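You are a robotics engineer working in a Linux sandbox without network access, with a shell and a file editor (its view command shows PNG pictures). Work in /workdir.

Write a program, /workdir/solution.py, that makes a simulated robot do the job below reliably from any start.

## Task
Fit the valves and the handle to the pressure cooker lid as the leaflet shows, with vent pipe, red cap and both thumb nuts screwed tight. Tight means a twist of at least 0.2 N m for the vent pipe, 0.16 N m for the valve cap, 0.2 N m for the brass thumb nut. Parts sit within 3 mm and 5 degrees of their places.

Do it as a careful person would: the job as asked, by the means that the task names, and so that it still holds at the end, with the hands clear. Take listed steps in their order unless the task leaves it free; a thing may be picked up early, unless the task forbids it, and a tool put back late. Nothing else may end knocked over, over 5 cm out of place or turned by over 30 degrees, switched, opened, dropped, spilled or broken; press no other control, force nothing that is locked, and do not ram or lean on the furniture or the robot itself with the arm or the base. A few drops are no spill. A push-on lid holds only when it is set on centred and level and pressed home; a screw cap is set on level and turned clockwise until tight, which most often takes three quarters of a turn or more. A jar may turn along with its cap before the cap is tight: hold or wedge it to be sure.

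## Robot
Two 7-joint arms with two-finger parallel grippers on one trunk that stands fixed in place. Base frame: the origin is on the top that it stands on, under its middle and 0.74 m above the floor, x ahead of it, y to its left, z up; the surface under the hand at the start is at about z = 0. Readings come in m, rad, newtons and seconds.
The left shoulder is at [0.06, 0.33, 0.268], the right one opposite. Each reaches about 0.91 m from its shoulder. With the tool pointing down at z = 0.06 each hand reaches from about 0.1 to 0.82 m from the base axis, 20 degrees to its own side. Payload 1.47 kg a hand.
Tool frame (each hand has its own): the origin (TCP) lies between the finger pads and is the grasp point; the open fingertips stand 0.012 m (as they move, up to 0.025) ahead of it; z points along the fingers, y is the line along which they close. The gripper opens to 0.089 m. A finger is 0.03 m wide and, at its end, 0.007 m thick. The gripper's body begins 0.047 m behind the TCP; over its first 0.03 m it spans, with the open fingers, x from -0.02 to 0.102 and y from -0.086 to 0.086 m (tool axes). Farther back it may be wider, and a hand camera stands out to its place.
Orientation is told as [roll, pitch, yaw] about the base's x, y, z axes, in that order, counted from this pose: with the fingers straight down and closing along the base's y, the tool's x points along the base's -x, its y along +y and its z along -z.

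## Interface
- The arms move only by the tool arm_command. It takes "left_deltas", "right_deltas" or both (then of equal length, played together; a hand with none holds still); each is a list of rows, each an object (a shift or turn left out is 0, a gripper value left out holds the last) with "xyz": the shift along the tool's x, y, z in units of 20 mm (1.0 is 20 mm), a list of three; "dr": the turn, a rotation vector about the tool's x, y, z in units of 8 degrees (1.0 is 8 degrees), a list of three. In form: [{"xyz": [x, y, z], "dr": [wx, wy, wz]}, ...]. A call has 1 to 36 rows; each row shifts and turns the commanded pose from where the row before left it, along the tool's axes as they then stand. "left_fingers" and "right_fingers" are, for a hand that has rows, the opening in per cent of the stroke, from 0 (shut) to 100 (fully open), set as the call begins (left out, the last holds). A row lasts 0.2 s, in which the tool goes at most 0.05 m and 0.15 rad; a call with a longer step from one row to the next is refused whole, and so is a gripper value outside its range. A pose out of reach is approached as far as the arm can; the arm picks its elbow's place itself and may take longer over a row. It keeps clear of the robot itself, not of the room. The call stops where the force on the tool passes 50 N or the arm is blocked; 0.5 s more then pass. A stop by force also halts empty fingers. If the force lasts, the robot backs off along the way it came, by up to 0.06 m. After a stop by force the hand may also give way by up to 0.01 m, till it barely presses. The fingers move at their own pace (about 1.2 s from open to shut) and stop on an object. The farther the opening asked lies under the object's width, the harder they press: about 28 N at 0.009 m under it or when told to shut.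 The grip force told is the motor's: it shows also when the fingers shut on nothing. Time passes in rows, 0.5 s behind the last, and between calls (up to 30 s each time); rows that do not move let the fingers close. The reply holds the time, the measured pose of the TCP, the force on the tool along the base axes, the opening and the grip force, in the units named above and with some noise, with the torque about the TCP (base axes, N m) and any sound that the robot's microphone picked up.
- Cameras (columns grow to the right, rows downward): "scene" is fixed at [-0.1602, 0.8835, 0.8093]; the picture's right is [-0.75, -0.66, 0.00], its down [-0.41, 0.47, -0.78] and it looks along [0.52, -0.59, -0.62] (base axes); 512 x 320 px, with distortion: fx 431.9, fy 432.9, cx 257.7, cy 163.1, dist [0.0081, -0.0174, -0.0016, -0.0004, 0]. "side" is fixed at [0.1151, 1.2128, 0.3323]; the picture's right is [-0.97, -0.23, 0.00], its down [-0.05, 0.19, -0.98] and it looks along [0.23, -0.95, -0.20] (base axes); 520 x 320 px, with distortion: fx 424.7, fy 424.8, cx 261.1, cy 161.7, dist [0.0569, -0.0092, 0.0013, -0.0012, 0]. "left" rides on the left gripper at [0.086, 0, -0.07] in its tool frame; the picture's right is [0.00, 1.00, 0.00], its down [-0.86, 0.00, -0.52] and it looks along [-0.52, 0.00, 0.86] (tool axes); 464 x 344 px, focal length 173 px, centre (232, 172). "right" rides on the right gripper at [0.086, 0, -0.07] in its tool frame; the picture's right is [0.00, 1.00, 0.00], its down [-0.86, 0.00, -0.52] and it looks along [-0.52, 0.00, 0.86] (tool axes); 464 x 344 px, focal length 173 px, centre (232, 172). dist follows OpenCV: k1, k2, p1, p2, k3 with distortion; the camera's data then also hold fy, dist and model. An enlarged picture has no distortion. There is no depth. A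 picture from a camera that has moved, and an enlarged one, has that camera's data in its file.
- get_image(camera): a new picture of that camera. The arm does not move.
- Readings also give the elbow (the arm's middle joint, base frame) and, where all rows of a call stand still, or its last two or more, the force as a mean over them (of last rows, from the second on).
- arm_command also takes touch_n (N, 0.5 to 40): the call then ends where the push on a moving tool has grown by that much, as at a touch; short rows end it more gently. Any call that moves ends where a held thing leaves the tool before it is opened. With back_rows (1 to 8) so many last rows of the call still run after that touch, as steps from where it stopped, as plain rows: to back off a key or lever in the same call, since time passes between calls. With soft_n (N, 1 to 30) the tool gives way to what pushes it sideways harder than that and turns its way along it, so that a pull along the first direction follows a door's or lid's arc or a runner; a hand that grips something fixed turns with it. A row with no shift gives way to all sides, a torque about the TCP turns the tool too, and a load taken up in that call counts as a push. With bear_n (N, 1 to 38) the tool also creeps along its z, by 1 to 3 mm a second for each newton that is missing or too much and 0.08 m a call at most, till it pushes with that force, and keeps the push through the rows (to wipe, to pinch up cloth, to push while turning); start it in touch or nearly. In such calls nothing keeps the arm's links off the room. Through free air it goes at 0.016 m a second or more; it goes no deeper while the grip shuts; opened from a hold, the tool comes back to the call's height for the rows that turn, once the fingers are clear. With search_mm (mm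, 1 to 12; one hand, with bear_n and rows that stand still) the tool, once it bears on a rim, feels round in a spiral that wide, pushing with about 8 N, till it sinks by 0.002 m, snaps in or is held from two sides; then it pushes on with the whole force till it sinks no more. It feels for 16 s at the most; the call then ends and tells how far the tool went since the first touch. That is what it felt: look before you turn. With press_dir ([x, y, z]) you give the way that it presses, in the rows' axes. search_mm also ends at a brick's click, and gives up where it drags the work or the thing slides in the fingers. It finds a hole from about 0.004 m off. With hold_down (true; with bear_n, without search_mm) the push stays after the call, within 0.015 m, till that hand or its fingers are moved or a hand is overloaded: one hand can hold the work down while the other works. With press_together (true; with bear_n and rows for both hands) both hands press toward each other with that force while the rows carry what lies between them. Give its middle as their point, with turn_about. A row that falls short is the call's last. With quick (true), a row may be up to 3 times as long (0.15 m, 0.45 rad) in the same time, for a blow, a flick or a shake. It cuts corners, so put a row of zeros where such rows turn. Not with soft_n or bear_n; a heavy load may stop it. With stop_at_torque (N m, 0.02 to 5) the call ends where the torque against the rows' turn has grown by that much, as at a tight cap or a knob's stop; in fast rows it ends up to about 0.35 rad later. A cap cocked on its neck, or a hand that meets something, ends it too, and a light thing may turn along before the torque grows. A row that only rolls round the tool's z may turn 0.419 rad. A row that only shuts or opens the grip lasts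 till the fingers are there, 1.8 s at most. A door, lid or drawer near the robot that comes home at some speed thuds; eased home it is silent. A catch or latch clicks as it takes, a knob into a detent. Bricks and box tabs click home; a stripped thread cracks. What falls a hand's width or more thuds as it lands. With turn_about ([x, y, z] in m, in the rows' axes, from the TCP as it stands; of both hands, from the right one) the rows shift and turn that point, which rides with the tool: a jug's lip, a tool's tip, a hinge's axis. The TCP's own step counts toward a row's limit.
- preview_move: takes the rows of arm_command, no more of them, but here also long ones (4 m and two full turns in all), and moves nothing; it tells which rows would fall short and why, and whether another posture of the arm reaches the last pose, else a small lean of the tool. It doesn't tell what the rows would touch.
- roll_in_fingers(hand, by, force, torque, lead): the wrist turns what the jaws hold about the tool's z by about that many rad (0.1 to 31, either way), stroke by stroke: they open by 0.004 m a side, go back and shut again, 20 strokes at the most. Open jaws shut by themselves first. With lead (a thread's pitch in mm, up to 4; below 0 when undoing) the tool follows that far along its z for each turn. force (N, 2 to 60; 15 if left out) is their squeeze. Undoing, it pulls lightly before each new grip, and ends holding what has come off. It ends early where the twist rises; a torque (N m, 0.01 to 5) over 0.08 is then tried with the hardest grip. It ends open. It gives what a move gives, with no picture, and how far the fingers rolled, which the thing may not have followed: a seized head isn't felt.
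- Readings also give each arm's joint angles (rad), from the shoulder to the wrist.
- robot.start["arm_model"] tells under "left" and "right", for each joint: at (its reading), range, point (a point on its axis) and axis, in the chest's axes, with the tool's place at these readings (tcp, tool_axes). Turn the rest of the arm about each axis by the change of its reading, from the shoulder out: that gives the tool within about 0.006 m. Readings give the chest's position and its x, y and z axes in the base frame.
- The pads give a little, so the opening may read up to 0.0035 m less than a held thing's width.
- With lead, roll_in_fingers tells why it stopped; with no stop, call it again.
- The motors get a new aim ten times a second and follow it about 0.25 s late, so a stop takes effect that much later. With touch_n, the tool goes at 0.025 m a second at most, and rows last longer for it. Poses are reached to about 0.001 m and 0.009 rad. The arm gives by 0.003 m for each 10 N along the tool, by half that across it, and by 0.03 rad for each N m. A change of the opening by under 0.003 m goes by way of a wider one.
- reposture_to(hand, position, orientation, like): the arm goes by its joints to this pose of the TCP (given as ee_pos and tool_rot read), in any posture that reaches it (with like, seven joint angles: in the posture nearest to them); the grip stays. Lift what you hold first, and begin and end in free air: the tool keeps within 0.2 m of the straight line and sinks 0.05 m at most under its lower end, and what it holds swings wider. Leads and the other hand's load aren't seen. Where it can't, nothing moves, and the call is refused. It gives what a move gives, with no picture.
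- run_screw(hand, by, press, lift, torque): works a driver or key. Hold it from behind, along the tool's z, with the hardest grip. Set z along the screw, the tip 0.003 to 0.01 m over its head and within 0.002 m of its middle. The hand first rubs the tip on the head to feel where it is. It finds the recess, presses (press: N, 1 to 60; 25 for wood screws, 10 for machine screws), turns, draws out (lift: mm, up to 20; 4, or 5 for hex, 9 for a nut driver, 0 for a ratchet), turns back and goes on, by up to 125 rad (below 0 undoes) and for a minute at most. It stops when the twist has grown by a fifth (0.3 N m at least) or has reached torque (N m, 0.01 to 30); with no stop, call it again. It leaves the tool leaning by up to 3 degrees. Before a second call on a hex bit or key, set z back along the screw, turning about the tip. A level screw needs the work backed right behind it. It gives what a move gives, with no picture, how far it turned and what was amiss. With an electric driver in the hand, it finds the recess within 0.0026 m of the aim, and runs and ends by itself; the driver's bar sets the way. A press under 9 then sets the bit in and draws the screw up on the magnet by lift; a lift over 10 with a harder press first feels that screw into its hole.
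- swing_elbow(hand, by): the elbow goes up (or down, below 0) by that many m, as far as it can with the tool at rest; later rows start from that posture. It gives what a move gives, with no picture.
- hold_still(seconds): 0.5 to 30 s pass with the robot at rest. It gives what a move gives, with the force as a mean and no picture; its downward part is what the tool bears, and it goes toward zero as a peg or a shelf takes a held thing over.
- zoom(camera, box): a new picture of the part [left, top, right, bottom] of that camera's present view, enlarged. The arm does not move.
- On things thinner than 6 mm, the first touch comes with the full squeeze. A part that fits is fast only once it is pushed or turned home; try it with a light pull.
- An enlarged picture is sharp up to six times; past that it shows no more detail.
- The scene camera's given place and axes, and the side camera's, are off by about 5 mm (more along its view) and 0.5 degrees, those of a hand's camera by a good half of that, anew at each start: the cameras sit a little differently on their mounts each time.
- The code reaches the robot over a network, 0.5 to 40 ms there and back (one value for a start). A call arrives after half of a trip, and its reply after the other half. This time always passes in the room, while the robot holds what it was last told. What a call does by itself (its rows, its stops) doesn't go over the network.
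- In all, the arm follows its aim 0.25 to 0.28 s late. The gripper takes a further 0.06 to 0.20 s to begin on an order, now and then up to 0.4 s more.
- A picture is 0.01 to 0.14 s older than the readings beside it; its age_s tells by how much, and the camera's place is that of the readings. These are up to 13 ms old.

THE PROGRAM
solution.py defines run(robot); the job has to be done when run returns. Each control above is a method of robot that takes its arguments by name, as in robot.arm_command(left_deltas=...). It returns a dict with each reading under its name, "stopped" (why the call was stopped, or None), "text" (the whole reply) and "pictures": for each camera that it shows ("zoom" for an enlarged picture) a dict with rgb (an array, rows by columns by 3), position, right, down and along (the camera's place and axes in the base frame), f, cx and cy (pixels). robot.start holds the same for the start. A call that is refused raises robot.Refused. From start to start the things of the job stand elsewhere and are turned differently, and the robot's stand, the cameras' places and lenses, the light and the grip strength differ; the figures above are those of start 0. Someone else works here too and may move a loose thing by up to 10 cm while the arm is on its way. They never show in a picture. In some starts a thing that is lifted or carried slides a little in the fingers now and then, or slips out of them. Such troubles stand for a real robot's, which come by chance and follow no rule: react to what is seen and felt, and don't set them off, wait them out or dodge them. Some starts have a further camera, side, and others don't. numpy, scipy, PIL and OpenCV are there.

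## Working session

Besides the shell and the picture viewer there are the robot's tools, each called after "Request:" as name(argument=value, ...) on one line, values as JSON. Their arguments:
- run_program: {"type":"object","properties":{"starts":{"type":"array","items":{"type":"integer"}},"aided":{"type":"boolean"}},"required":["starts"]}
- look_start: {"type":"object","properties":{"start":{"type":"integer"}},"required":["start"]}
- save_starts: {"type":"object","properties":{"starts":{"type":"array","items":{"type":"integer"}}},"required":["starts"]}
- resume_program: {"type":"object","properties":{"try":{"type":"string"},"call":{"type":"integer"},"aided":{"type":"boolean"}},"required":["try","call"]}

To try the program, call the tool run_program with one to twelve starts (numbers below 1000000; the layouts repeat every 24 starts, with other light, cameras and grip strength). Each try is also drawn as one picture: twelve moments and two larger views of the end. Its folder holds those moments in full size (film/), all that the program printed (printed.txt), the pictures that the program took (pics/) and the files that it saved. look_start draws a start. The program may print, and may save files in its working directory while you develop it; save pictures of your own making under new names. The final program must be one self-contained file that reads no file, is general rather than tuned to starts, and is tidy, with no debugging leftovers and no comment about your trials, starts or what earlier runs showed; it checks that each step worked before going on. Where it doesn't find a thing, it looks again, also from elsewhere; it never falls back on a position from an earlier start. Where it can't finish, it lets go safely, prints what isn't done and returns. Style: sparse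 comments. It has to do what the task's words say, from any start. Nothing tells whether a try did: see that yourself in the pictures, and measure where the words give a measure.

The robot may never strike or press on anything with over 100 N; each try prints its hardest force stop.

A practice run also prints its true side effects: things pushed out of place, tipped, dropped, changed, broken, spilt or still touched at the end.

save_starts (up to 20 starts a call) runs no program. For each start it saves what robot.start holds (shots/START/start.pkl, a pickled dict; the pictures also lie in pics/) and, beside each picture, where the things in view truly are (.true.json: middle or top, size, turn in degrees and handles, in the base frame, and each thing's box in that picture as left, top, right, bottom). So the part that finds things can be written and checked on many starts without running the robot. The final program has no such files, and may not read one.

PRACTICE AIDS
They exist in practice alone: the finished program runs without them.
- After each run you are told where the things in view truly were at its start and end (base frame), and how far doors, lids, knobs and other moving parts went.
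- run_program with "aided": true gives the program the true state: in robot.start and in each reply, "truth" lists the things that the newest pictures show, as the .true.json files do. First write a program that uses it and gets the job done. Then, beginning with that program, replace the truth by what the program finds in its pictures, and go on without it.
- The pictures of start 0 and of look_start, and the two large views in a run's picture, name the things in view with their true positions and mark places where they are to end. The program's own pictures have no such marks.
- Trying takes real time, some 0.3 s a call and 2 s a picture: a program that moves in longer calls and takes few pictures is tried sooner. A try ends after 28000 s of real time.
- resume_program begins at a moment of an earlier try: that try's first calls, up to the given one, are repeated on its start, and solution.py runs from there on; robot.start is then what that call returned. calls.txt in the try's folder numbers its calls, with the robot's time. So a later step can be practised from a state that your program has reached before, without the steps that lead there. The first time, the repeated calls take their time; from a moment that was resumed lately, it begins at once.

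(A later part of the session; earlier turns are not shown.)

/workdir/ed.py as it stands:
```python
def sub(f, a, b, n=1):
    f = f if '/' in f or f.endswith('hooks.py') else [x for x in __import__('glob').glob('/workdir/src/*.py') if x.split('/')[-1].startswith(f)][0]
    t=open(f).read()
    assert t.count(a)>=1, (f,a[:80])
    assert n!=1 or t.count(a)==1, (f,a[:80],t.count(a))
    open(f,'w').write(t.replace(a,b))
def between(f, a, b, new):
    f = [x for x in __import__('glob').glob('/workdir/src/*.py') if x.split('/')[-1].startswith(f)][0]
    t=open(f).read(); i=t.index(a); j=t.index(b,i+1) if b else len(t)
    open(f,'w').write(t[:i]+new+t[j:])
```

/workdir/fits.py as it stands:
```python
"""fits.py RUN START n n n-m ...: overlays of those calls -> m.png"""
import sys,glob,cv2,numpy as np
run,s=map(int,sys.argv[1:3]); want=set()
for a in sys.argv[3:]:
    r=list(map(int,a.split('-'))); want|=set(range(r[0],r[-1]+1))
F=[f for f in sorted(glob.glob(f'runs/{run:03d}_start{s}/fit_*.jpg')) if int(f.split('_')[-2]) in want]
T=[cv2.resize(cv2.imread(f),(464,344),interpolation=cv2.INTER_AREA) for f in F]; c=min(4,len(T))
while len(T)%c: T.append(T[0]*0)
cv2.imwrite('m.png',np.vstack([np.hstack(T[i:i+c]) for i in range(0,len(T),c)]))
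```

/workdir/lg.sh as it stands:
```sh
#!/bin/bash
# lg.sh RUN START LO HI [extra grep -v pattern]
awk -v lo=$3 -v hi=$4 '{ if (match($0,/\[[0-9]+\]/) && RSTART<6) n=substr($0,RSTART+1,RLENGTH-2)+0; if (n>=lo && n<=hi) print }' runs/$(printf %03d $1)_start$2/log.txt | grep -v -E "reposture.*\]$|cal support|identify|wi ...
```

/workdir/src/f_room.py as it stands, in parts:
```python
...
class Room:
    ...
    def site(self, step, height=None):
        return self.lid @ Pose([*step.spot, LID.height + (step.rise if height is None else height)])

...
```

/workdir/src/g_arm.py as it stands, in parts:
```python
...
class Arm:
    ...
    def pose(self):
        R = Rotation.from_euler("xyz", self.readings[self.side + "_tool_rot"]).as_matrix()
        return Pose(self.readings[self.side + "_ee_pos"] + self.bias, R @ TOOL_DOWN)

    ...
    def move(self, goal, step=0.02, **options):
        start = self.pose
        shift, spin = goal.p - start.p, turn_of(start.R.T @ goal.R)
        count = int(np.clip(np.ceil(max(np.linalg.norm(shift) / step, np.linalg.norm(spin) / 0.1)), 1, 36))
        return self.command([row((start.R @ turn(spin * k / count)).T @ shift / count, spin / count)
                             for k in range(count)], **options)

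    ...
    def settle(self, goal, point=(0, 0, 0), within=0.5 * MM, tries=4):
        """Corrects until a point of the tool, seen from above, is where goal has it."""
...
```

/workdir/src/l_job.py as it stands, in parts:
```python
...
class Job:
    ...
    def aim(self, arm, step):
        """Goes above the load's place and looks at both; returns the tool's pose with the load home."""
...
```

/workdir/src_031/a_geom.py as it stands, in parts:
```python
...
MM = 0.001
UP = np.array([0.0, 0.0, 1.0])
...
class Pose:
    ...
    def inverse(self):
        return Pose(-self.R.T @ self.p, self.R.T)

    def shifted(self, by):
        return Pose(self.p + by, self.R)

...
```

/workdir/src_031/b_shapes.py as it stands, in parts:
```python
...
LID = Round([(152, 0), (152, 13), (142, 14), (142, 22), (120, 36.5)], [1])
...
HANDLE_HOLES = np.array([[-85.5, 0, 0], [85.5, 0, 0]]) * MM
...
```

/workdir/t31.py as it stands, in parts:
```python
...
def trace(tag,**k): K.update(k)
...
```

```bash
cd /workdir && cat > e.py <<'E'
from ed import *
between('l', '''        load = arm.load

        def height():''', '''            if height() > step.enters and step.kind != "washer"''', '''        load = arm.load

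        def height():
            trace("height", part=(self.room.site(step, 0).inverse() @ arm.pose @ load.pose).p * 1000)
            return arm.pose(load.pose.p)[2] - LID.height

        for _ in range(4):
            goal = self.aim(arm, step)
            above = goal.shifted(UP * (step.meets - step.rise + 0.0025))
            for push in 3, 3, 3, 5, 7:
                if push == 3 and height() > step.enters:
                    arm.move(above)
                    arm.settle(above, load.pose(HANDLE_HOLES) if step.kind == "handle" else load.pose.p)
                    trace("above", part=(self.room.site(step, 0).inverse() @ arm.pose @ load.pose).p * 1000)
                if height() > step.sits + 1.5 * MM:
                    arm.move(goal.shifted(-0.002 * UP), step=0.002, touch_n=push)
''')
E
PYTHONPATH=. python3 e.py; W=150 ./lg.sh 32 120 318 456 "examine $|\{\} p=|inspect $|lid rim" | cut -c1-150;  python3 fits.py 32 120 $(grep -E "take handle|examine handle" runs/032_start120/log.txt | sed -E 's/^ \[([0-9]+)\].*/\1/' | awk '$1>300 && $1<460' | tr '\n' ' ') | tail -1
```

```text
 [320] load support=0.64 free=[0 1] d=[ 0.04 -0.03 -0. ] tilt=[ 0. 0. -0.]
 [320] load support=0.73 free=[0 1 2 4] d=[ 1.63 0.09 -0.14] tilt=[-0. 6.88 0. ]
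 [321] t=520 r {'touch_n': 4} p=[ 386.81 -306.7 42.28] w=12.0 F=[-0.1, 0.2, -0.4]
 [322] t=524 r {'touch_n': 2} p=[ 384.21 -305.4 30.58] w=12.0 F=[-0.6, -0.1, 0.6] STOP16 touch
 [323] t=525 r {'right_fingers': 21.3} p=[ 384.21 -305.4 30.48] w=19.3 F=[-0.3, 0.0, 0.6]
 [330] examine handle merit=0.89 d=[15.47 28.4 -9.92] axis=[0.5 0.87 0. ] views=2
 [330] plan side=left cost=4.56 place=[ 0.36 -0.26 0. ]
 [336] t=556 l {'left_fingers': 28.0} p=[ 338.44 -202.27 114.48] w=24.6 F=[0.7, 0.4, -0.3]
 [337] t=558 l {'touch_n': 5} p=[ 337.44 -200.37 67.98] w=24.6 F=[0.3, 0.7, -0.1]
 [339] take handle support=0.78 d=[-2.59 2.67 0. ] p=[ 372.45 -228.2 15. ]
 [342] t=563 l {'touch_n': 4} p=[ 337.03 -200.38 45.34] w=24.6 F=[0.3, -1.2, 4.0]
 [344] t=565 l {'left_fingers': 0.0} p=[ 336.43 -199.58 44.24] w=12.4 F=[0.2, 0.4, 4.6]
 [345] t=566 l {'left_fingers': 28.0} p=[ 336.53 -198.98 44.54] w=25.4 F=[-0.5, 0.0, 1.5]
 [345] SETBACK why=the fingers did not close on the handle
 [364] examine handle merit=0.97 d=[ 1.96 1.58 -0. ] axis=[ 0.49 0.87 -0. ] views=2
 [364] plan side=left cost=4.93 place=[ 0.36 -0.26 0. ]
 [366] t=614 l {'touch_n': 5} p=[ 338.64 -197.12 67.36] w=25.4 F=[0.1, -0.2, -0.3]
 [368] take handle support=0.77 d=[-0.78 1.92 -0. ] p=[ 373.63 -224.71 15. ]
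 [370] t=618 l {'touch_n': 4} p=[ 335.42 -195.8 45.7 ] w=25.4 F=[-0.5, 0.4, -0.6] STOP5 touch
 [373] t=621 l {'left_fingers': 0.0} p=[ 337.42 -196.9 45.3 ] w=12.3 F=[0.2, -0.3, -0.4]
 [374] t=622 l {'left_fingers': 28.0} p=[ 337.32 -196.9 45.2 ] w=25.5 F=[-0.3, 0.3, -1.0]
 [374] SETBACK why=the fingers did not close on the handle
 [394] examine handle merit=0.99 d=[ 0.88 -1.49 0. ] axis=[0.53 0.85 0. ] views=2
 [394] plan side=left cost=4.78 place=[ 0.36 -0.26 0. ]
 [396] t=673 l {'touch_n': 5} p=[ 338.68 -195.96 66.66] w=25.5 F=[-0.2, -0.4, -0.9]
 [398] take handle support=0.76 d=[ 0.28 3.21 -0. ] p=[ 374.79 -222.99 15. ]
 [401] t=678 l {'touch_n': 4} p=[ 340.04 -193.83 48.91] w=25.5 F=[-0.3, -0.1, -0.6] STOP5 touch
 [401] SETBACK why=the fingers met something beside the handle
 [413] examine handle merit=0.98 d=[ 0.98 -2.05 0. ] axis=[0.51 0.86 0. ] views=2
 [413] plan side=left cost=7.34 place=[ 0.36 -0.26 0. ]
 [415] t=711 l {'touch_n': 5} p=[ 340.79 -196.14 68.85] w=25.5 F=[-0.6, 0.6, -0.7]
 [417] take handle support=0.79 d=[-1.23 2.68 -0. ] p=[ 374.54 -222.36 15. ]
 [421] t=716 l {'touch_n': 4} p=[ 339.49 -194.76 46.76] w=25.5 F=[0.5, 0.6, 0.7] STOP5 touch
 [421] SETBACK why=the fingers met something beside the handle
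 [442] examine handle merit=1.07 d=[-0.04 -2.55 0.62] axis=[ 0.5 0.85 -0.19] views=2
 [442] plan side=left cost=10.56 place=[ 0.36 -0.26 0. ]
 [444] t=768 l {'touch_n': 5} p=[ 340.77 -194.46 70.23] w=25.5 F=[0.0, 0.4, 0.2]
 [446] take handle support=0.53 d=[-1.49 -0.53 0. ] p=[ 373. -225.44 15.62]
 [449] t=772 l {'touch_n': 4} p=[ 337.51 -195.47 45.72] w=25.5 F=[-0.1, 0.4, 0.6]
 [452] t=775 l {'left_fingers': 0.0} p=[ 338.51 -194.07 45.72] w=11.9 F=[-0.9, 0.7, 1.0]
 [455] load support=0.39 free=[0 1] d=[-0.26 3.02 0.29] tilt=[-0. 0. 0.]
 [456] REFUSED left it found no way there; nothing moved from=[ 338.03 -193.05 117.36] q=[0.84 0.46 0.02 1.95 1.25 0.87 0.98] to=[ 408.52 -228.41 99.6
```

View /workdir/m.png

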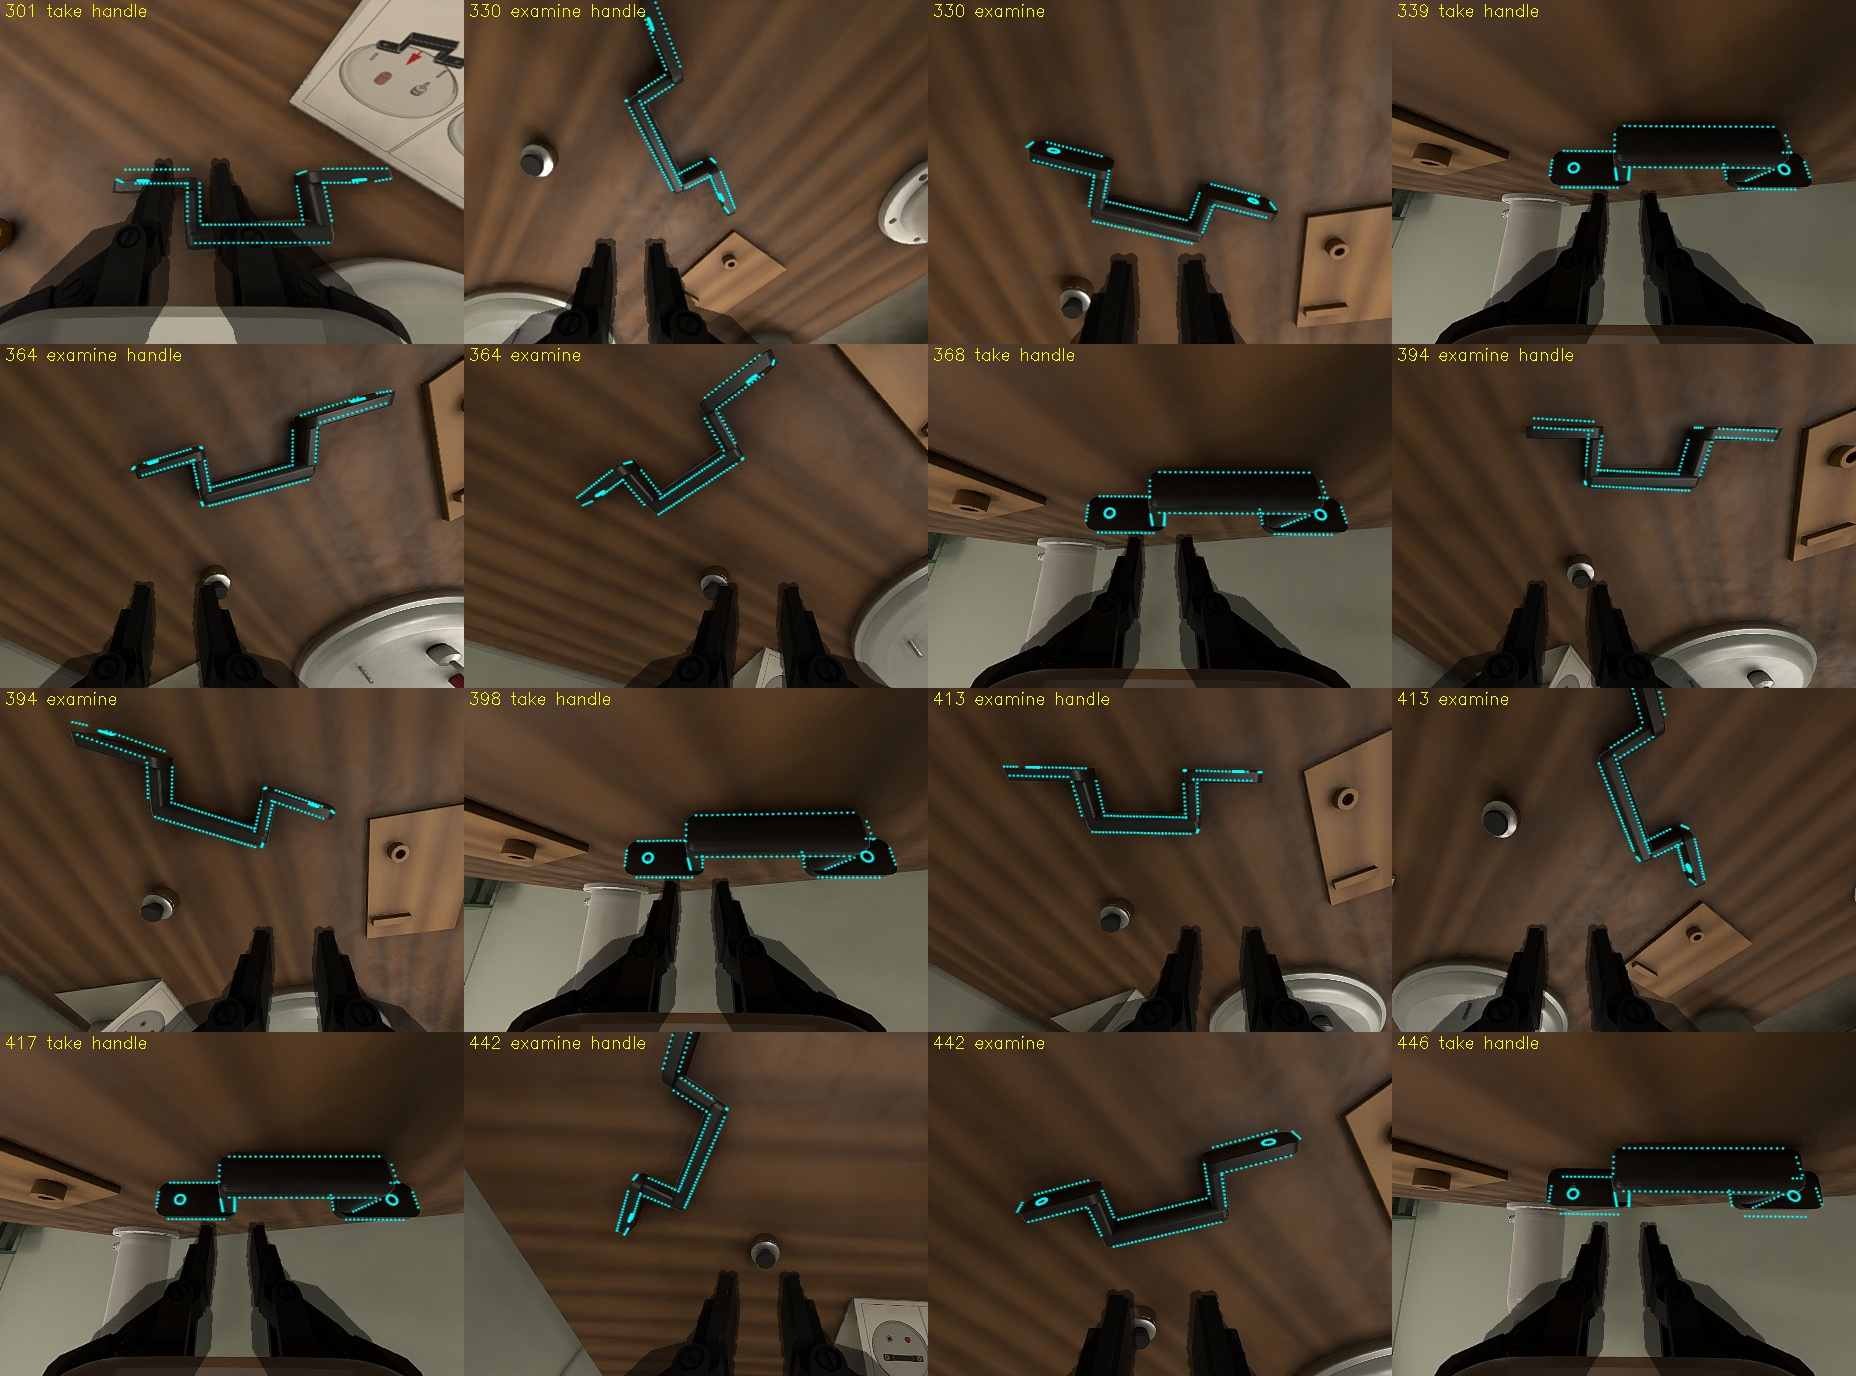

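```bash
cd /workdir; ls; wc -l src/*.py
```

```text
a.txt
b.txt
base.py
build.py
cand0.pkl
cand1.pkl
chk.py
dev.py
e.py
ed.py
fits.py
fix2.pkl
hooks.py
k_job_old.py
kin.py
lf.pkl
lg.sh
lidmoves.py
m.png
m1.png
m2.png
ma.png
mb.png
meas.py
meas2.py
meas3.py
mont.py
mount2.pkl
nb.py
pics
probe_col.py
probe_drop.py
probe_pad.py
probe_right.py
probe_twist.py
runs
sets.py
sh.pkl
shots
show.py
solution.py
src
src_027
src_031
src_ctx5
src_ctx6
st1.txt
st2.txt
start0
stress.py
sv.py
t.py
t1.py
t10.py
t11.py
t12.py
t13.py
t14.py
t15.py
t16.py
t17.py
t18.py
t19.py
t2.py
t20.py
t21.py
t22.py
t23.py
t24.py
t25.py
t26.py
t27.py
t28.py
t29.py
t3.py
t30.py
t31.py
t4.py
t5.py
t6.py
t7.py
t8.py
t9.py
t_route.py
v0.py
why.py
why2.py
x1.py
x2.py
x3.py
x4.py
    90 src/a_geom.py
   182 src/b_shapes.py
   186 src/c_view.py
    86 src/d_table.py
   127 src/e_body.py
   136 src/f_room.py
   395 src/g_arm.py
   121 src/h_grasp.py
   110 src/i_sight.py
   203 src/j_find.py
   200 src/k_scout.py
    46 src/k_wrench.py
   314 src/l_job.py
  2196 total
```

```bash
cd /workdir; cat src/b_shapes.py; grep -n "GRIPS" -A14 src/h_grasp.py | head -80
```

```text
# ---------------------------------------------------------------- shapes (sizes in mm)

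def circle(r, z, x=0.0, y=0.0, count=48):
    a = np.linspace(0, 2 * np.pi, count, endpoint=False)
    return (np.c_[x + r * np.cos(a), y + r * np.sin(a), np.full(count, z)],
            np.c_[-np.sin(a), np.cos(a), np.zeros(count)])


def line(a, b, spacing):
    count = max(2, int(np.linalg.norm(b - a) / spacing))
    t = (np.arange(count)[:, None] + 0.5) / count
    return a + t * (b - a), np.tile(unit(b - a), (count, 1))


def gap_of(excess):
    """Signed distance to a solid from how far a point lies beyond each of its faces."""
    return np.linalg.norm(np.maximum(excess, 0), axis=-1) + np.minimum(excess.max(-1), 0)


class Shape:
    def contour(self, eye):
        """Points and tangents of the edges that show from eye."""
        P, T = (np.vstack(x) for x in zip(*self.edges(eye)))
        steps = np.geomspace(0.5 * MM, 2 * self.reach, 24)[:, None, None]
        shown = ~self.inside(P + steps * unit(eye - P)).any(0)
        return P[shown], T[shown]

    def inside(self, P):
        return self.distance(P) < -0.1 * MM


class Round(Shape):
    """A turned part: (radius, height) from foot to top, which of these show as rims, and its bores."""

    def __init__(self, profile, rims, bores=()):
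        self.profile = np.array(profile, float) * MM
        self.rims = [self.profile[i] for i in rims]
        self.bores = [np.array(b) * MM for b in bores]
        self.radius, self.height = self.profile.max(0)
        self.middle = UP * self.height / 2
        self.reach = np.hypot(self.radius, self.height / 2)
        self.corners = np.vstack([circle(r, z, count=12)[0] for r, z in self.profile])
        self.walls = [(a, b) for a, b in zip(self.profile, self.profile[1:]) if b[1] > a[1]]
        self.pieces = [np.vstack([circle(*a)[0], circle(*b)[0]]) for a, b in self.walls]

    def inside(self, P):
        r = np.interp(P[..., 2], self.profile[:, 1], self.profile[:, 0])
        return (np.abs(P[..., 2] - self.height / 2) < self.height / 2 - 0.1 * MM) & (
            np.hypot(P[..., 0], P[..., 1]) < r - 0.1 * MM)

    def distance(self, P):
        r, z = np.hypot(P[..., 0], P[..., 1]), P[..., 2]
        return np.min([gap_of(np.stack([r - max(a[0], b[0]), a[1] - z, z - b[1]], -1))
                       for a, b in self.walls], axis=0)

    def edges(self, eye):
        spacing = self.radius / 8
        rims = self.rims + [(r, z) for r, z in self.bores if (eye[2] > z) == (z > 0)]
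        out = [circle(r, z, count=max(10, int(2 * np.pi * r / spacing))) for r, z in rims]
        for (r0, z0), (r1, z1) in self.walls:
            c = (r0 + (r1 - r0) / (z1 - z0) * (eye[2] - z0)) / (np.hypot(*eye[:2]) + 1e-9)
            if z1 - z0 > 3.5 * MM and abs(c) < 1:
                for a in heading(eye) + np.arccos(c) * np.array([-1, 1]):
                    d = np.array([np.cos(a), np.sin(a), 0])
                    out.append(line(r0 * d + z0 * UP, r1 * d + z1 * UP, spacing))
        return out

    def lowest(self, R):
        return (self.profile[:, 1] * R[2, 2] - self.profile[:, 0] * np.hypot(*R[2, :2])).min()


class Blocks(Shape):
    """A part made of boxes (x0, x1, y0, y1, z0, z1, rounding of the corners) and its holes (r, z, x, y)."""

    def __init__(self, boxes, holes=()):
        boxes = np.array(boxes, float) * MM
        self.low, self.high, self.rounding = boxes[:, 0:6:2], boxes[:, 1:6:2], boxes[:, 6]
        self.holes = [np.array(h) * MM for h in holes]
        self.middle = (self.low.min(0) + self.high.max(0)) / 2
        self.height = self.high[:, 2].max()
        self.reach = np.linalg.norm(self.high.max(0) - self.middle)
        ends = np.array([np.where([i & 1, i & 2, i & 4], b, a) for a, b in zip(self.low, self.high) for i in range(8)])
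        self.corners = np.linspace(ends[::2], ends[1::2], 4).reshape(-1, 3)
        self.pieces = ends.reshape(-1, 8, 3)

    def distance(self, P):
        P = P[..., None, :]
        return gap_of(np.maximum(self.low - P, P - self.high)).min(-1)

    def edges(self, eye):
        out = [circle(*hole, count=20) for hole in self.holes if (eye[2] > hole[1]) == (hole[1] > 0)]
        for low, high, rounding in zip(self.low, self.high, self.rounding):
            for k, i, j in (0, 1, 2), (1, 2, 0), (2, 0, 1):
                for si, sj in (0, 0), (0, 1), (1, 0), (1, 1):
                    a, b = low.copy(), high.copy()
                    a[i] = b[i] = (low, high)[si][i]
                    a[j] = b[j] = (low, high)[sj][j]
                    a[k], b[k] = a[k] + rounding, b[k] - rounding
                    outline = ((eye[i] > a[i]) == si) != ((eye[j] > a[j]) == sj)
                    if outline and b[k] - a[k] > 5 * MM:
                        P, T = line(a, b, self.reach / 35)
                        alone = (gap_of(np.maximum(self.low - P[:, None], P[:, None] - self.high)) < 1e-4).sum(1) < 2
                        out.append((P[alone], T[alone]))
        return out

    def lowest(self, R):
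        return (self.corners @ R[2]).min()


class Easel(Shape):
    """A sheet that leans back on its stand."""

    def __init__(self, half_width, half_depth, top):
        self.sheet = np.array([[-half_width, -half_depth, 0], [half_width, -half_depth, 0],
                               [half_width, *top], [-half_width, *top]]) * MM
        self.pieces = [np.vstack([self.sheet, self.sheet[:2] * [1, -1, 1]])]
        self.middle = self.sheet.mean(0)
        self.reach = np.linalg.norm(self.sheet[0] - self.middle)
        self.normal = unit(np.cross(self.sheet[1] - self.sheet[0], self.sheet[3] - self.sheet[0]))

    def distance(self, P):
        return np.max([np.abs(P[..., 0]) - self.sheet[1, 0], (P - self.middle) @ self.normal,
                       P[..., 1] + self.sheet[0, 1], P[..., 2] - self.sheet[2, 2]], axis=0)

    def edges(self, eye):
        return [line(a, b, 6 * MM) for a, b in zip(self.sheet, np.roll(self.sheet, 1, 0))]


class Assembly(Shape):
    """Shapes at their poses; only those in drawn count for the edges."""

    def __init__(self, members, drawn=None):
        self.members, self.drawn = members, drawn or members
        self.middle = np.mean([pose(shape.middle) for shape, pose in self.drawn], axis=0)
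        self.reach = max(np.linalg.norm(pose(shape.middle) - self.middle) + shape.reach for shape, pose in members)

    def inside(self, P):
        return np.any([shape.inside(pose.inverse()(P)) for shape, pose in self.members], axis=0)

    def edges(self, eye):
        return [(pose(P), T @ pose.R.T) for shape, pose in self.drawn for P, T in shape.edges(pose.inverse()(eye))]


SHAPES = {
    "washer": Round([(12.9, 0), (12.9, 0.6), (12.9, 3.8)], [1, 2], [(5.3, 3.8), (5.3, 0)]),
    "vent pipe": Round([(13.3, 0), (13.3, 14), (3.55, 14.6), (3.55, 35.2), (1.8, 39.3)], [0, 1, 2, 4], [(5, 0)]),
    "plunger": Round([(3.9, 0), (3.9, 11.4), (6.4, 11.4), (6.4, 21.2), (5.2, 22.9)], [0, 2, 3, 4]),
    "cap": Round([(13.7, 0), (13.7, 26.2), (13.2, 29.4), (5, 31)], [0, 1, 2], [(8.5, 0)]),
    "handle": Blocks([(41, 104, -15, 15, 0, 6, 7), (-104, -41, -15, 15, 0, 6, 7),
                      (41, 50, -11, 11, 6, 39, 2), (-50, -41, -11, 11, 6, 39, 2),
                      (-50, 50, -11.2, 11.2, 39, 49.2, 4)],
                     [(4, z, x, 0) for x in (-85.5, 85.5) for z in (0, 6)]),
    "nut": Round([(7.2, 0), (7.2, 3.6), (12.6, 3.6), (12.6, 14.9)], [0, 1, 2, 3], [(3.8, 14.9), (3.8, 0)]),
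    "weight": Round([(15.9, 0), (15.9, 19), (15.7, 21.4), (7.3, 21.4), (10.7, 34), (8.9, 37.3)],
                    [0, 2, 3, 4, 5], [(4, 0)]),
}
LID = Round([(152, 0), (152, 13), (142, 14), (142, 22), (120, 36.5)], [1])
STUB = Round([(4.85, 0), (4.85, 0.8), (4.85, 8.2), (3.9, 8.2), (3.9, 10.9)], [1, 2, 4])
SEAT = Round([(8, 0), (8, 0.4), (7.8, 13.1)], [1, 2], [(4.5, 13.1)])
STUD = Round([(3, 0), (3, 22), (2, 23.5)], [2])
ON_LID = {name: (shape, Pose([x * MM, y * MM, LID.height])) for name, shape, x, y in [
    ("stub", STUB, -50, 55), ("seat", SEAT, 50, 55), ("stud 1", STUD, -85.5, -35), ("stud 2", STUD, 85.5, -35)]}
BOARD = Blocks([(-75, 75, -55, 55, 0, 8, 1), (-49.5, -40.5, 6, 50, 8, 16, 1), (37, 53, 20, 36, 8, 20, 8)])
LEAFLET = Easel(210, 97, (50, 265))
HANDLE_HOLES = np.array([[-85.5, 0, 0], [85.5, 0, 0]]) * MM
WASHER_ON_BOARD = np.array([-45, 28, 16]) * MM


# marks: what is looked at to aim. Heights of the part's foot above the lid: where it meets its fitting, where it has
# entered, where it sits before any screwing, and where it ends.
Step = namedtuple("Step", "name kind marks spot meets enters sits rise pitch")
STEPS = [Step(name, kind, marks, np.array(spot) * MM, *np.array(sizes) * MM) for name, kind, marks, spot, sizes in [
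    ("washer", "washer", ["stub"], (-50, 55), (10.9, 6.5, 2.5, 0, 0)),
    ("vent pipe", "vent pipe", ["washer"], (-50, 55), (10.9, 9.3, 7.5, 3, 1.5)),
    ("plunger", "plunger", ["seat"], (50, 55), (13.1, 9, 2, 2, 0)),
    ("cap", "cap", ["seat"], (50, 55), (24.5, 10, 6, 1.8, 1.5)),
    ("handle", "handle", ["stud 1", "stud 2"], (0, -35), (23.5, 12, 0, 0, 0)),
    ("first thumb nut", "nut", ["stud 1"], (-85.5, -35), (23.5, 18, 13, 7.2, 1)),
    ("second thumb nut", "nut", ["stud 2"], (85.5, -35), (23.5, 18, 13, 7.2, 1)),
    ("weight", "weight", ["vent pipe"], (-50, 55), (42.3, 34, 25.3, 25.3, 0))]]
TIGHT = 0.2  # N m
7:GRIPS = {kind: Grip(span * MM, foot * MM, top * MM, np.array(tips) * MM) for kind, (span, foot, top, tips) in {
8-    "washer": (25.3, 0, 4, [-2.5, -1.2, 0.8]),
9-    "vent pipe": (26.6, 0, 14, [4, 8]),
10-    "plunger": (12.8, 11.5, 21, [13]),
11-    "cap": (27.6, 0, 26, [8, 14]),
12-    "handle": (26, 39, 49, [32]),
13-    "handle leg": (9, 12, 32, []),
14-    "nut": (25.3, 3.6, 15, [5, 9]),
15-    "weight": (31.8, 0, 19, [5, 11])}.items()}
16-LEGS = [Pose([x * MM, y * MM, 0], about_z(np.pi / 2)) for x in (-45.5, 45.5) for y in (-8, 8)]
17-HOVER = 0.07
18-STEEPEST = np.radians(53)
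19-YAWS = np.radians(np.arange(0, 360, 15))
20-
21-
--
34:    return load.shape.height if z else GRIPS["handle leg" if x and load.kind == "handle" else load.kind].span
35-
36-
37-def resting(load):
38-    """How what is held can be put down: standing, unless the tool would lean too far for that."""
39-    axis, lean = TOOL_DOWN @ load.pose.axis, 0
40-    if abs(axis[1]) < 0.7:
41-        tilt = np.arctan2(axis[0], axis[2])
42-        lean = next(a for a in np.copysign([0, np.pi / 2, np.pi], tilt) - tilt if abs(a) <= STEEPEST)
43-    R = about_y(lean) @ TOOL_DOWN @ load.pose.R
44-    return Pose(-R @ load.shape.middle * [1, 1, 0] - UP * load.shape.lowest(R), R)
45-
46-
47-def grip_frames(thing):
48-    """The band for the pads, and its frames: z along it, y the line along which the pads close."""
--
52:        return GRIPS[grip], [frame @ Pose(R=about_z(spin)) for frame in frames for spin in (0, np.pi)]
53-    y = unit(np.cross(UP, pose.axis) + [0, 1e-9, 0])
54-    frame = Pose(pose.p, np.c_[np.cross(y, pose.axis), y, pose.axis])
55:    return GRIPS[thing.kind], [frame @ Pose(R=about_z(spin)) for spin in YAWS]
56-
57-
58-def approach(cost, pose):
59-    return cost + 2 * angle_between(pose.axis, -UP), [pose.shifted(UP * HOVER), pose]
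60-
61-
62-def axial_holds(thing):
63-    """Options of (cost, [pose above, pose round the part]) for holding a standing part along its axis."""
64-    grip, frames = grip_frames(thing)
65-    return [approach(0.6 * rank ** 2, frame @ Pose(UP * (height + fingertip(grip.span)), TOOL_DOWN))
66-            for frame in frames if abs(frame.R[2, 1]) < 0.4 for rank, height in enumerate(grip.tips)]
67-
68-
69-def slanted_holds(thing, level, slant):
```

```bash
cd /workdir; cat src/h_grasp.py src/k_wrench.py
```

```text
# ---------------------------------------------------------------- ways to hold and to put down

# the width and the heights of the band for the pads, and heights for the fingertips
Grip = namedtuple("Grip", "span foot top tips")
GRIPS = {kind: Grip(span * MM, foot * MM, top * MM, np.array(tips) * MM) for kind, (span, foot, top, tips) in {
    "washer": (25.3, 0, 4, [-2.5, -1.2, 0.8]),
    "vent pipe": (26.6, 0, 14, [4, 8]),
    "plunger": (12.8, 11.5, 21, [13]),
    "cap": (27.6, 0, 26, [8, 14]),
    "handle": (26, 39, 49, [32]),
    "handle leg": (9, 12, 32, []),
    "nut": (25.3, 3.6, 15, [5, 9]),
    "weight": (31.8, 0, 19, [5, 11])}.items()}
LEGS = [Pose([x * MM, y * MM, 0], about_z(np.pi / 2)) for x in (-45.5, 45.5) for y in (-8, 8)]
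HOVER = 0.07
STEEPEST = np.radians(53)
YAWS = np.radians(np.arange(0, 360, 15))


def stance(pose):
    """0 for a part that stands, 1 for one that lies and 2 for one that is upside down."""
    return round(angle_between(pose.axis, UP) / (np.pi / 2))


def held(thing, tool):
    return Thing(thing.kind, tool.inverse() @ thing.pose)


def span(load):
    """How wide a held part is between the pads."""
    x, _, z = np.abs(load.pose.R[1]) > 0.7
    return load.shape.height if z else GRIPS["handle leg" if x and load.kind == "handle" else load.kind].span


def resting(load):
    """How what is held can be put down: standing, unless the tool would lean too far for that."""
    axis, lean = TOOL_DOWN @ load.pose.axis, 0
    if abs(axis[1]) < 0.7:
        tilt = np.arctan2(axis[0], axis[2])
        lean = next(a for a in np.copysign([0, np.pi / 2, np.pi], tilt) - tilt if abs(a) <= STEEPEST)
    R = about_y(lean) @ TOOL_DOWN @ load.pose.R
    return Pose(-R @ load.shape.middle * [1, 1, 0] - UP * load.shape.lowest(R), R)


def grip_frames(thing):
    """The band for the pads, and its frames: z along it, y the line along which the pads close."""
    pose = thing.pose
    if thing.kind == "handle":
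        grip, frames = ("handle leg", [pose @ leg for leg in LEGS]) if stance(pose) else ("handle", [pose])
        return GRIPS[grip], [frame @ Pose(R=about_z(spin)) for frame in frames for spin in (0, np.pi)]
    y = unit(np.cross(UP, pose.axis) + [0, 1e-9, 0])
    frame = Pose(pose.p, np.c_[np.cross(y, pose.axis), y, pose.axis])
    return GRIPS[thing.kind], [frame @ Pose(R=about_z(spin)) for spin in YAWS]


def approach(cost, pose):
    return cost + 2 * angle_between(pose.axis, -UP), [pose.shifted(UP * HOVER), pose]


def axial_holds(thing):
    """Options of (cost, [pose above, pose round the part]) for holding a standing part along its axis."""
    grip, frames = grip_frames(thing)
    return [approach(0.6 * rank ** 2, frame @ Pose(UP * (height + fingertip(grip.span)), TOOL_DOWN))
            for frame in frames if abs(frame.R[2, 1]) < 0.4 for rank, height in enumerate(grip.tips)]


def slanted_holds(thing, level, slant):
    """The same at an angle to its axis. The pads get as much to hold as they can while their corners clear the
    table, both as the part rests now and as it will be let go just above it."""
    grip, frames = grip_frames(thing)
    R = about_y(slant) @ TOOL_DOWN
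    out, height = np.meshgrid(np.arange(-20, 20, 0.5) * MM, np.arange(grip.foot - 0.02, grip.top + 0.02, 0.5 * MM))
    edge = np.c_[out.ravel(), np.zeros(out.size), height.ravel()]
    corners = edge[:, None] + np.outer([-0.015, 0.015], R[:, 0])
    x, _, z = np.moveaxis((np.linspace(grip.foot, grip.top, 20)[:, None] * UP - edge[:, None]) @ R, -1, 0)
    depth = np.clip(np.min([0.015 - np.abs(x), -z - PAD_INSET, 0.028 + z], axis=0), 0, 8 * MM)
    aside, firm = x.mean(1), (depth > 1 * MM).mean(1) * (grip.top - grip.foot) > 2 * MM
    merit = np.sqrt(depth / (8 * MM)).mean(1) * firm * (1 - 10 * abs(aside))
    options = []
    for frame in frames:
        _, sideways, forward = (frame.R @ R)[2]
        if forward < -np.cos(STEEPEST) and abs(sideways) < 0.1:
            then = resting(held(thing, frame @ Pose(R=R))) @ thing.pose.inverse() @ frame
            drop = np.maximum(0, 1.2 * MM - then(corners)[..., 2].min(1))
            beside = frame.inverse()(thing.pose(thing.shape.corners))
            x, _, z = np.moveaxis((beside[np.abs(beside[:, 1]) > grip.span / 2 + 3 * MM] - edge[:, None]) @ R, -1, 0)
            clear = ((frame(corners)[..., 2].min(1) > level + 1.2 * MM) & (drop < (4.5, 12, 4.5)[stance(then)] * MM)
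                     & (np.maximum(np.abs(x) - 0.015, z) > 2.5 * MM).all(1))
            for least in np.array([0, 5, -5, 10, -10]) * MM:
                rated = merit * clear * (aside * least >= least ** 2)
                best = rated.argmax()
                tool = Pose(edge[best] - fingertip(grip.span) * R[:, 2], R)
                if rated.any() and lowest(placed(then @ tool, hand_balls(0.04))) + drop[best] > 0.005:
                    options.append(approach(100 * abs(least) + 4 * (1 - rated[best]), frame @ tool))
    return options


def end_holds(thing, level):
    """The same with the pads on the two ends of a lying part, for when something stands close beside it."""
    tcp = np.array([*thing.middle[:2], level + 1.5 * MM + fingertip(thing.shape.height)])
    tools = [tool_pose(tcp, heading(thing.pose.axis) + quarter) for quarter in (-np.pi / 2, np.pi / 2)]
    return [approach(3.5 + 100 * abs(aside), tool.shifted(aside * tool.R[:, 0]))
            for tool in tools for aside in np.array([0, 6, -6, 11, -11]) * MM]


def other_holds(thing, level, righting):
    """Groups of holds that let a part be turned up by a quarter, or else be moved as it rests."""
    angles = 90 * stance(thing.pose) - np.array([50, 40] if righting else [0, 12, -12, 24, -24, 36, -36, 48, -48])
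    groups = [slanted_holds(thing, level, slant) for slant in np.radians(sorted({*angles, *-angles} - {-180}))]
    if not righting and stance(thing.pose) == 1 and thing.kind != "handle":
        groups.append(end_holds(thing, level))
    return [group for group in groups if group]


def placings(load, rest, yaws=YAWS, above=HOVER):
    """Options for bringing what is held to the pose rest, turned about the upright by any of yaws."""
    poses = [Pose(rest.p, about_z(yaw) @ rest.R) @ load.pose.inverse() for yaw in yaws]
    lift = max(0, 1.2 * MM - poses[0](np.array([[x, 0, 0.0255] for x in (-0.015, 0.015)]))[:, 2].min())
    return [(0, [pose.shifted(UP * above), pose.shifted(UP * lift)]) for pose in poses]


# ---------------------------------------------------------------- screwing

class Wrench:
    """A hand that turns the part that it grips on its thread, stroke by stroke."""

    def __init__(self, arm, step, height):
        self.arm, self.step, self.span = arm, step, GRIPS[step.kind].span
        self.height = height  # of the part, reckoned from the turns
        self.base = arm.pose.p[2] - height
        arm.give_up_load()
        self.ends = arm.roll_range()

    def level(self, height):
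        """The height for the TCP when the part is at that height."""
        return self.base + np.clip(height, self.step.rise - 1.5 * MM, self.step.sits + 0.5 * MM)

    def stroke(self, angle, width, torque, pace=0.41, new_grip=False):
        """Turns by that angle or as far as the wrist can; tells whether the torque was met."""
        arm, way, lead = self.arm, int(np.sign(angle)), self.step.pitch / (2 * np.pi)
        begin, end = self.ends[::way]
        if new_grip or way * (end - arm.spin) < 1:
            arm.roll(begin - arm.spin, self.span + 0.005, 0.12, 0.6 * (arm.pose.p[2] - self.level(self.height)))
        angle = way * min(abs(angle), abs(end - arm.spin))
        sink = self.level(self.height) - self.level(self.height - lead * angle)
        rolled, met = arm.roll(angle, width, torque, sink, pace)
        self.height -= lead * rolled
        if abs(arm.width - self.span) > 0.003:
            raise Failed(f"the fingers have lost the {self.step.name}")
        return met

    def tighten(self):
        """Tells whether the part came tight before its thread should have run out."""
        for _ in range(80):
            spent = self.height < self.step.rise - 3 * MM
            if spent or self.stroke(2 * np.pi, self.span - 0.004, 0.12):
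                tight = any(self.stroke(1, 0, more * TIGHT, pace=0.03, new_grip=True) for more in (1.4, 1.1))
                if tight or spent:
                    return tight
        return False

    def undo(self):
        for _ in range(40):
            if self.height > self.step.sits + 2 * MM or self.stroke(-2 * np.pi, 0, 2.5 * TIGHT):
                return
```

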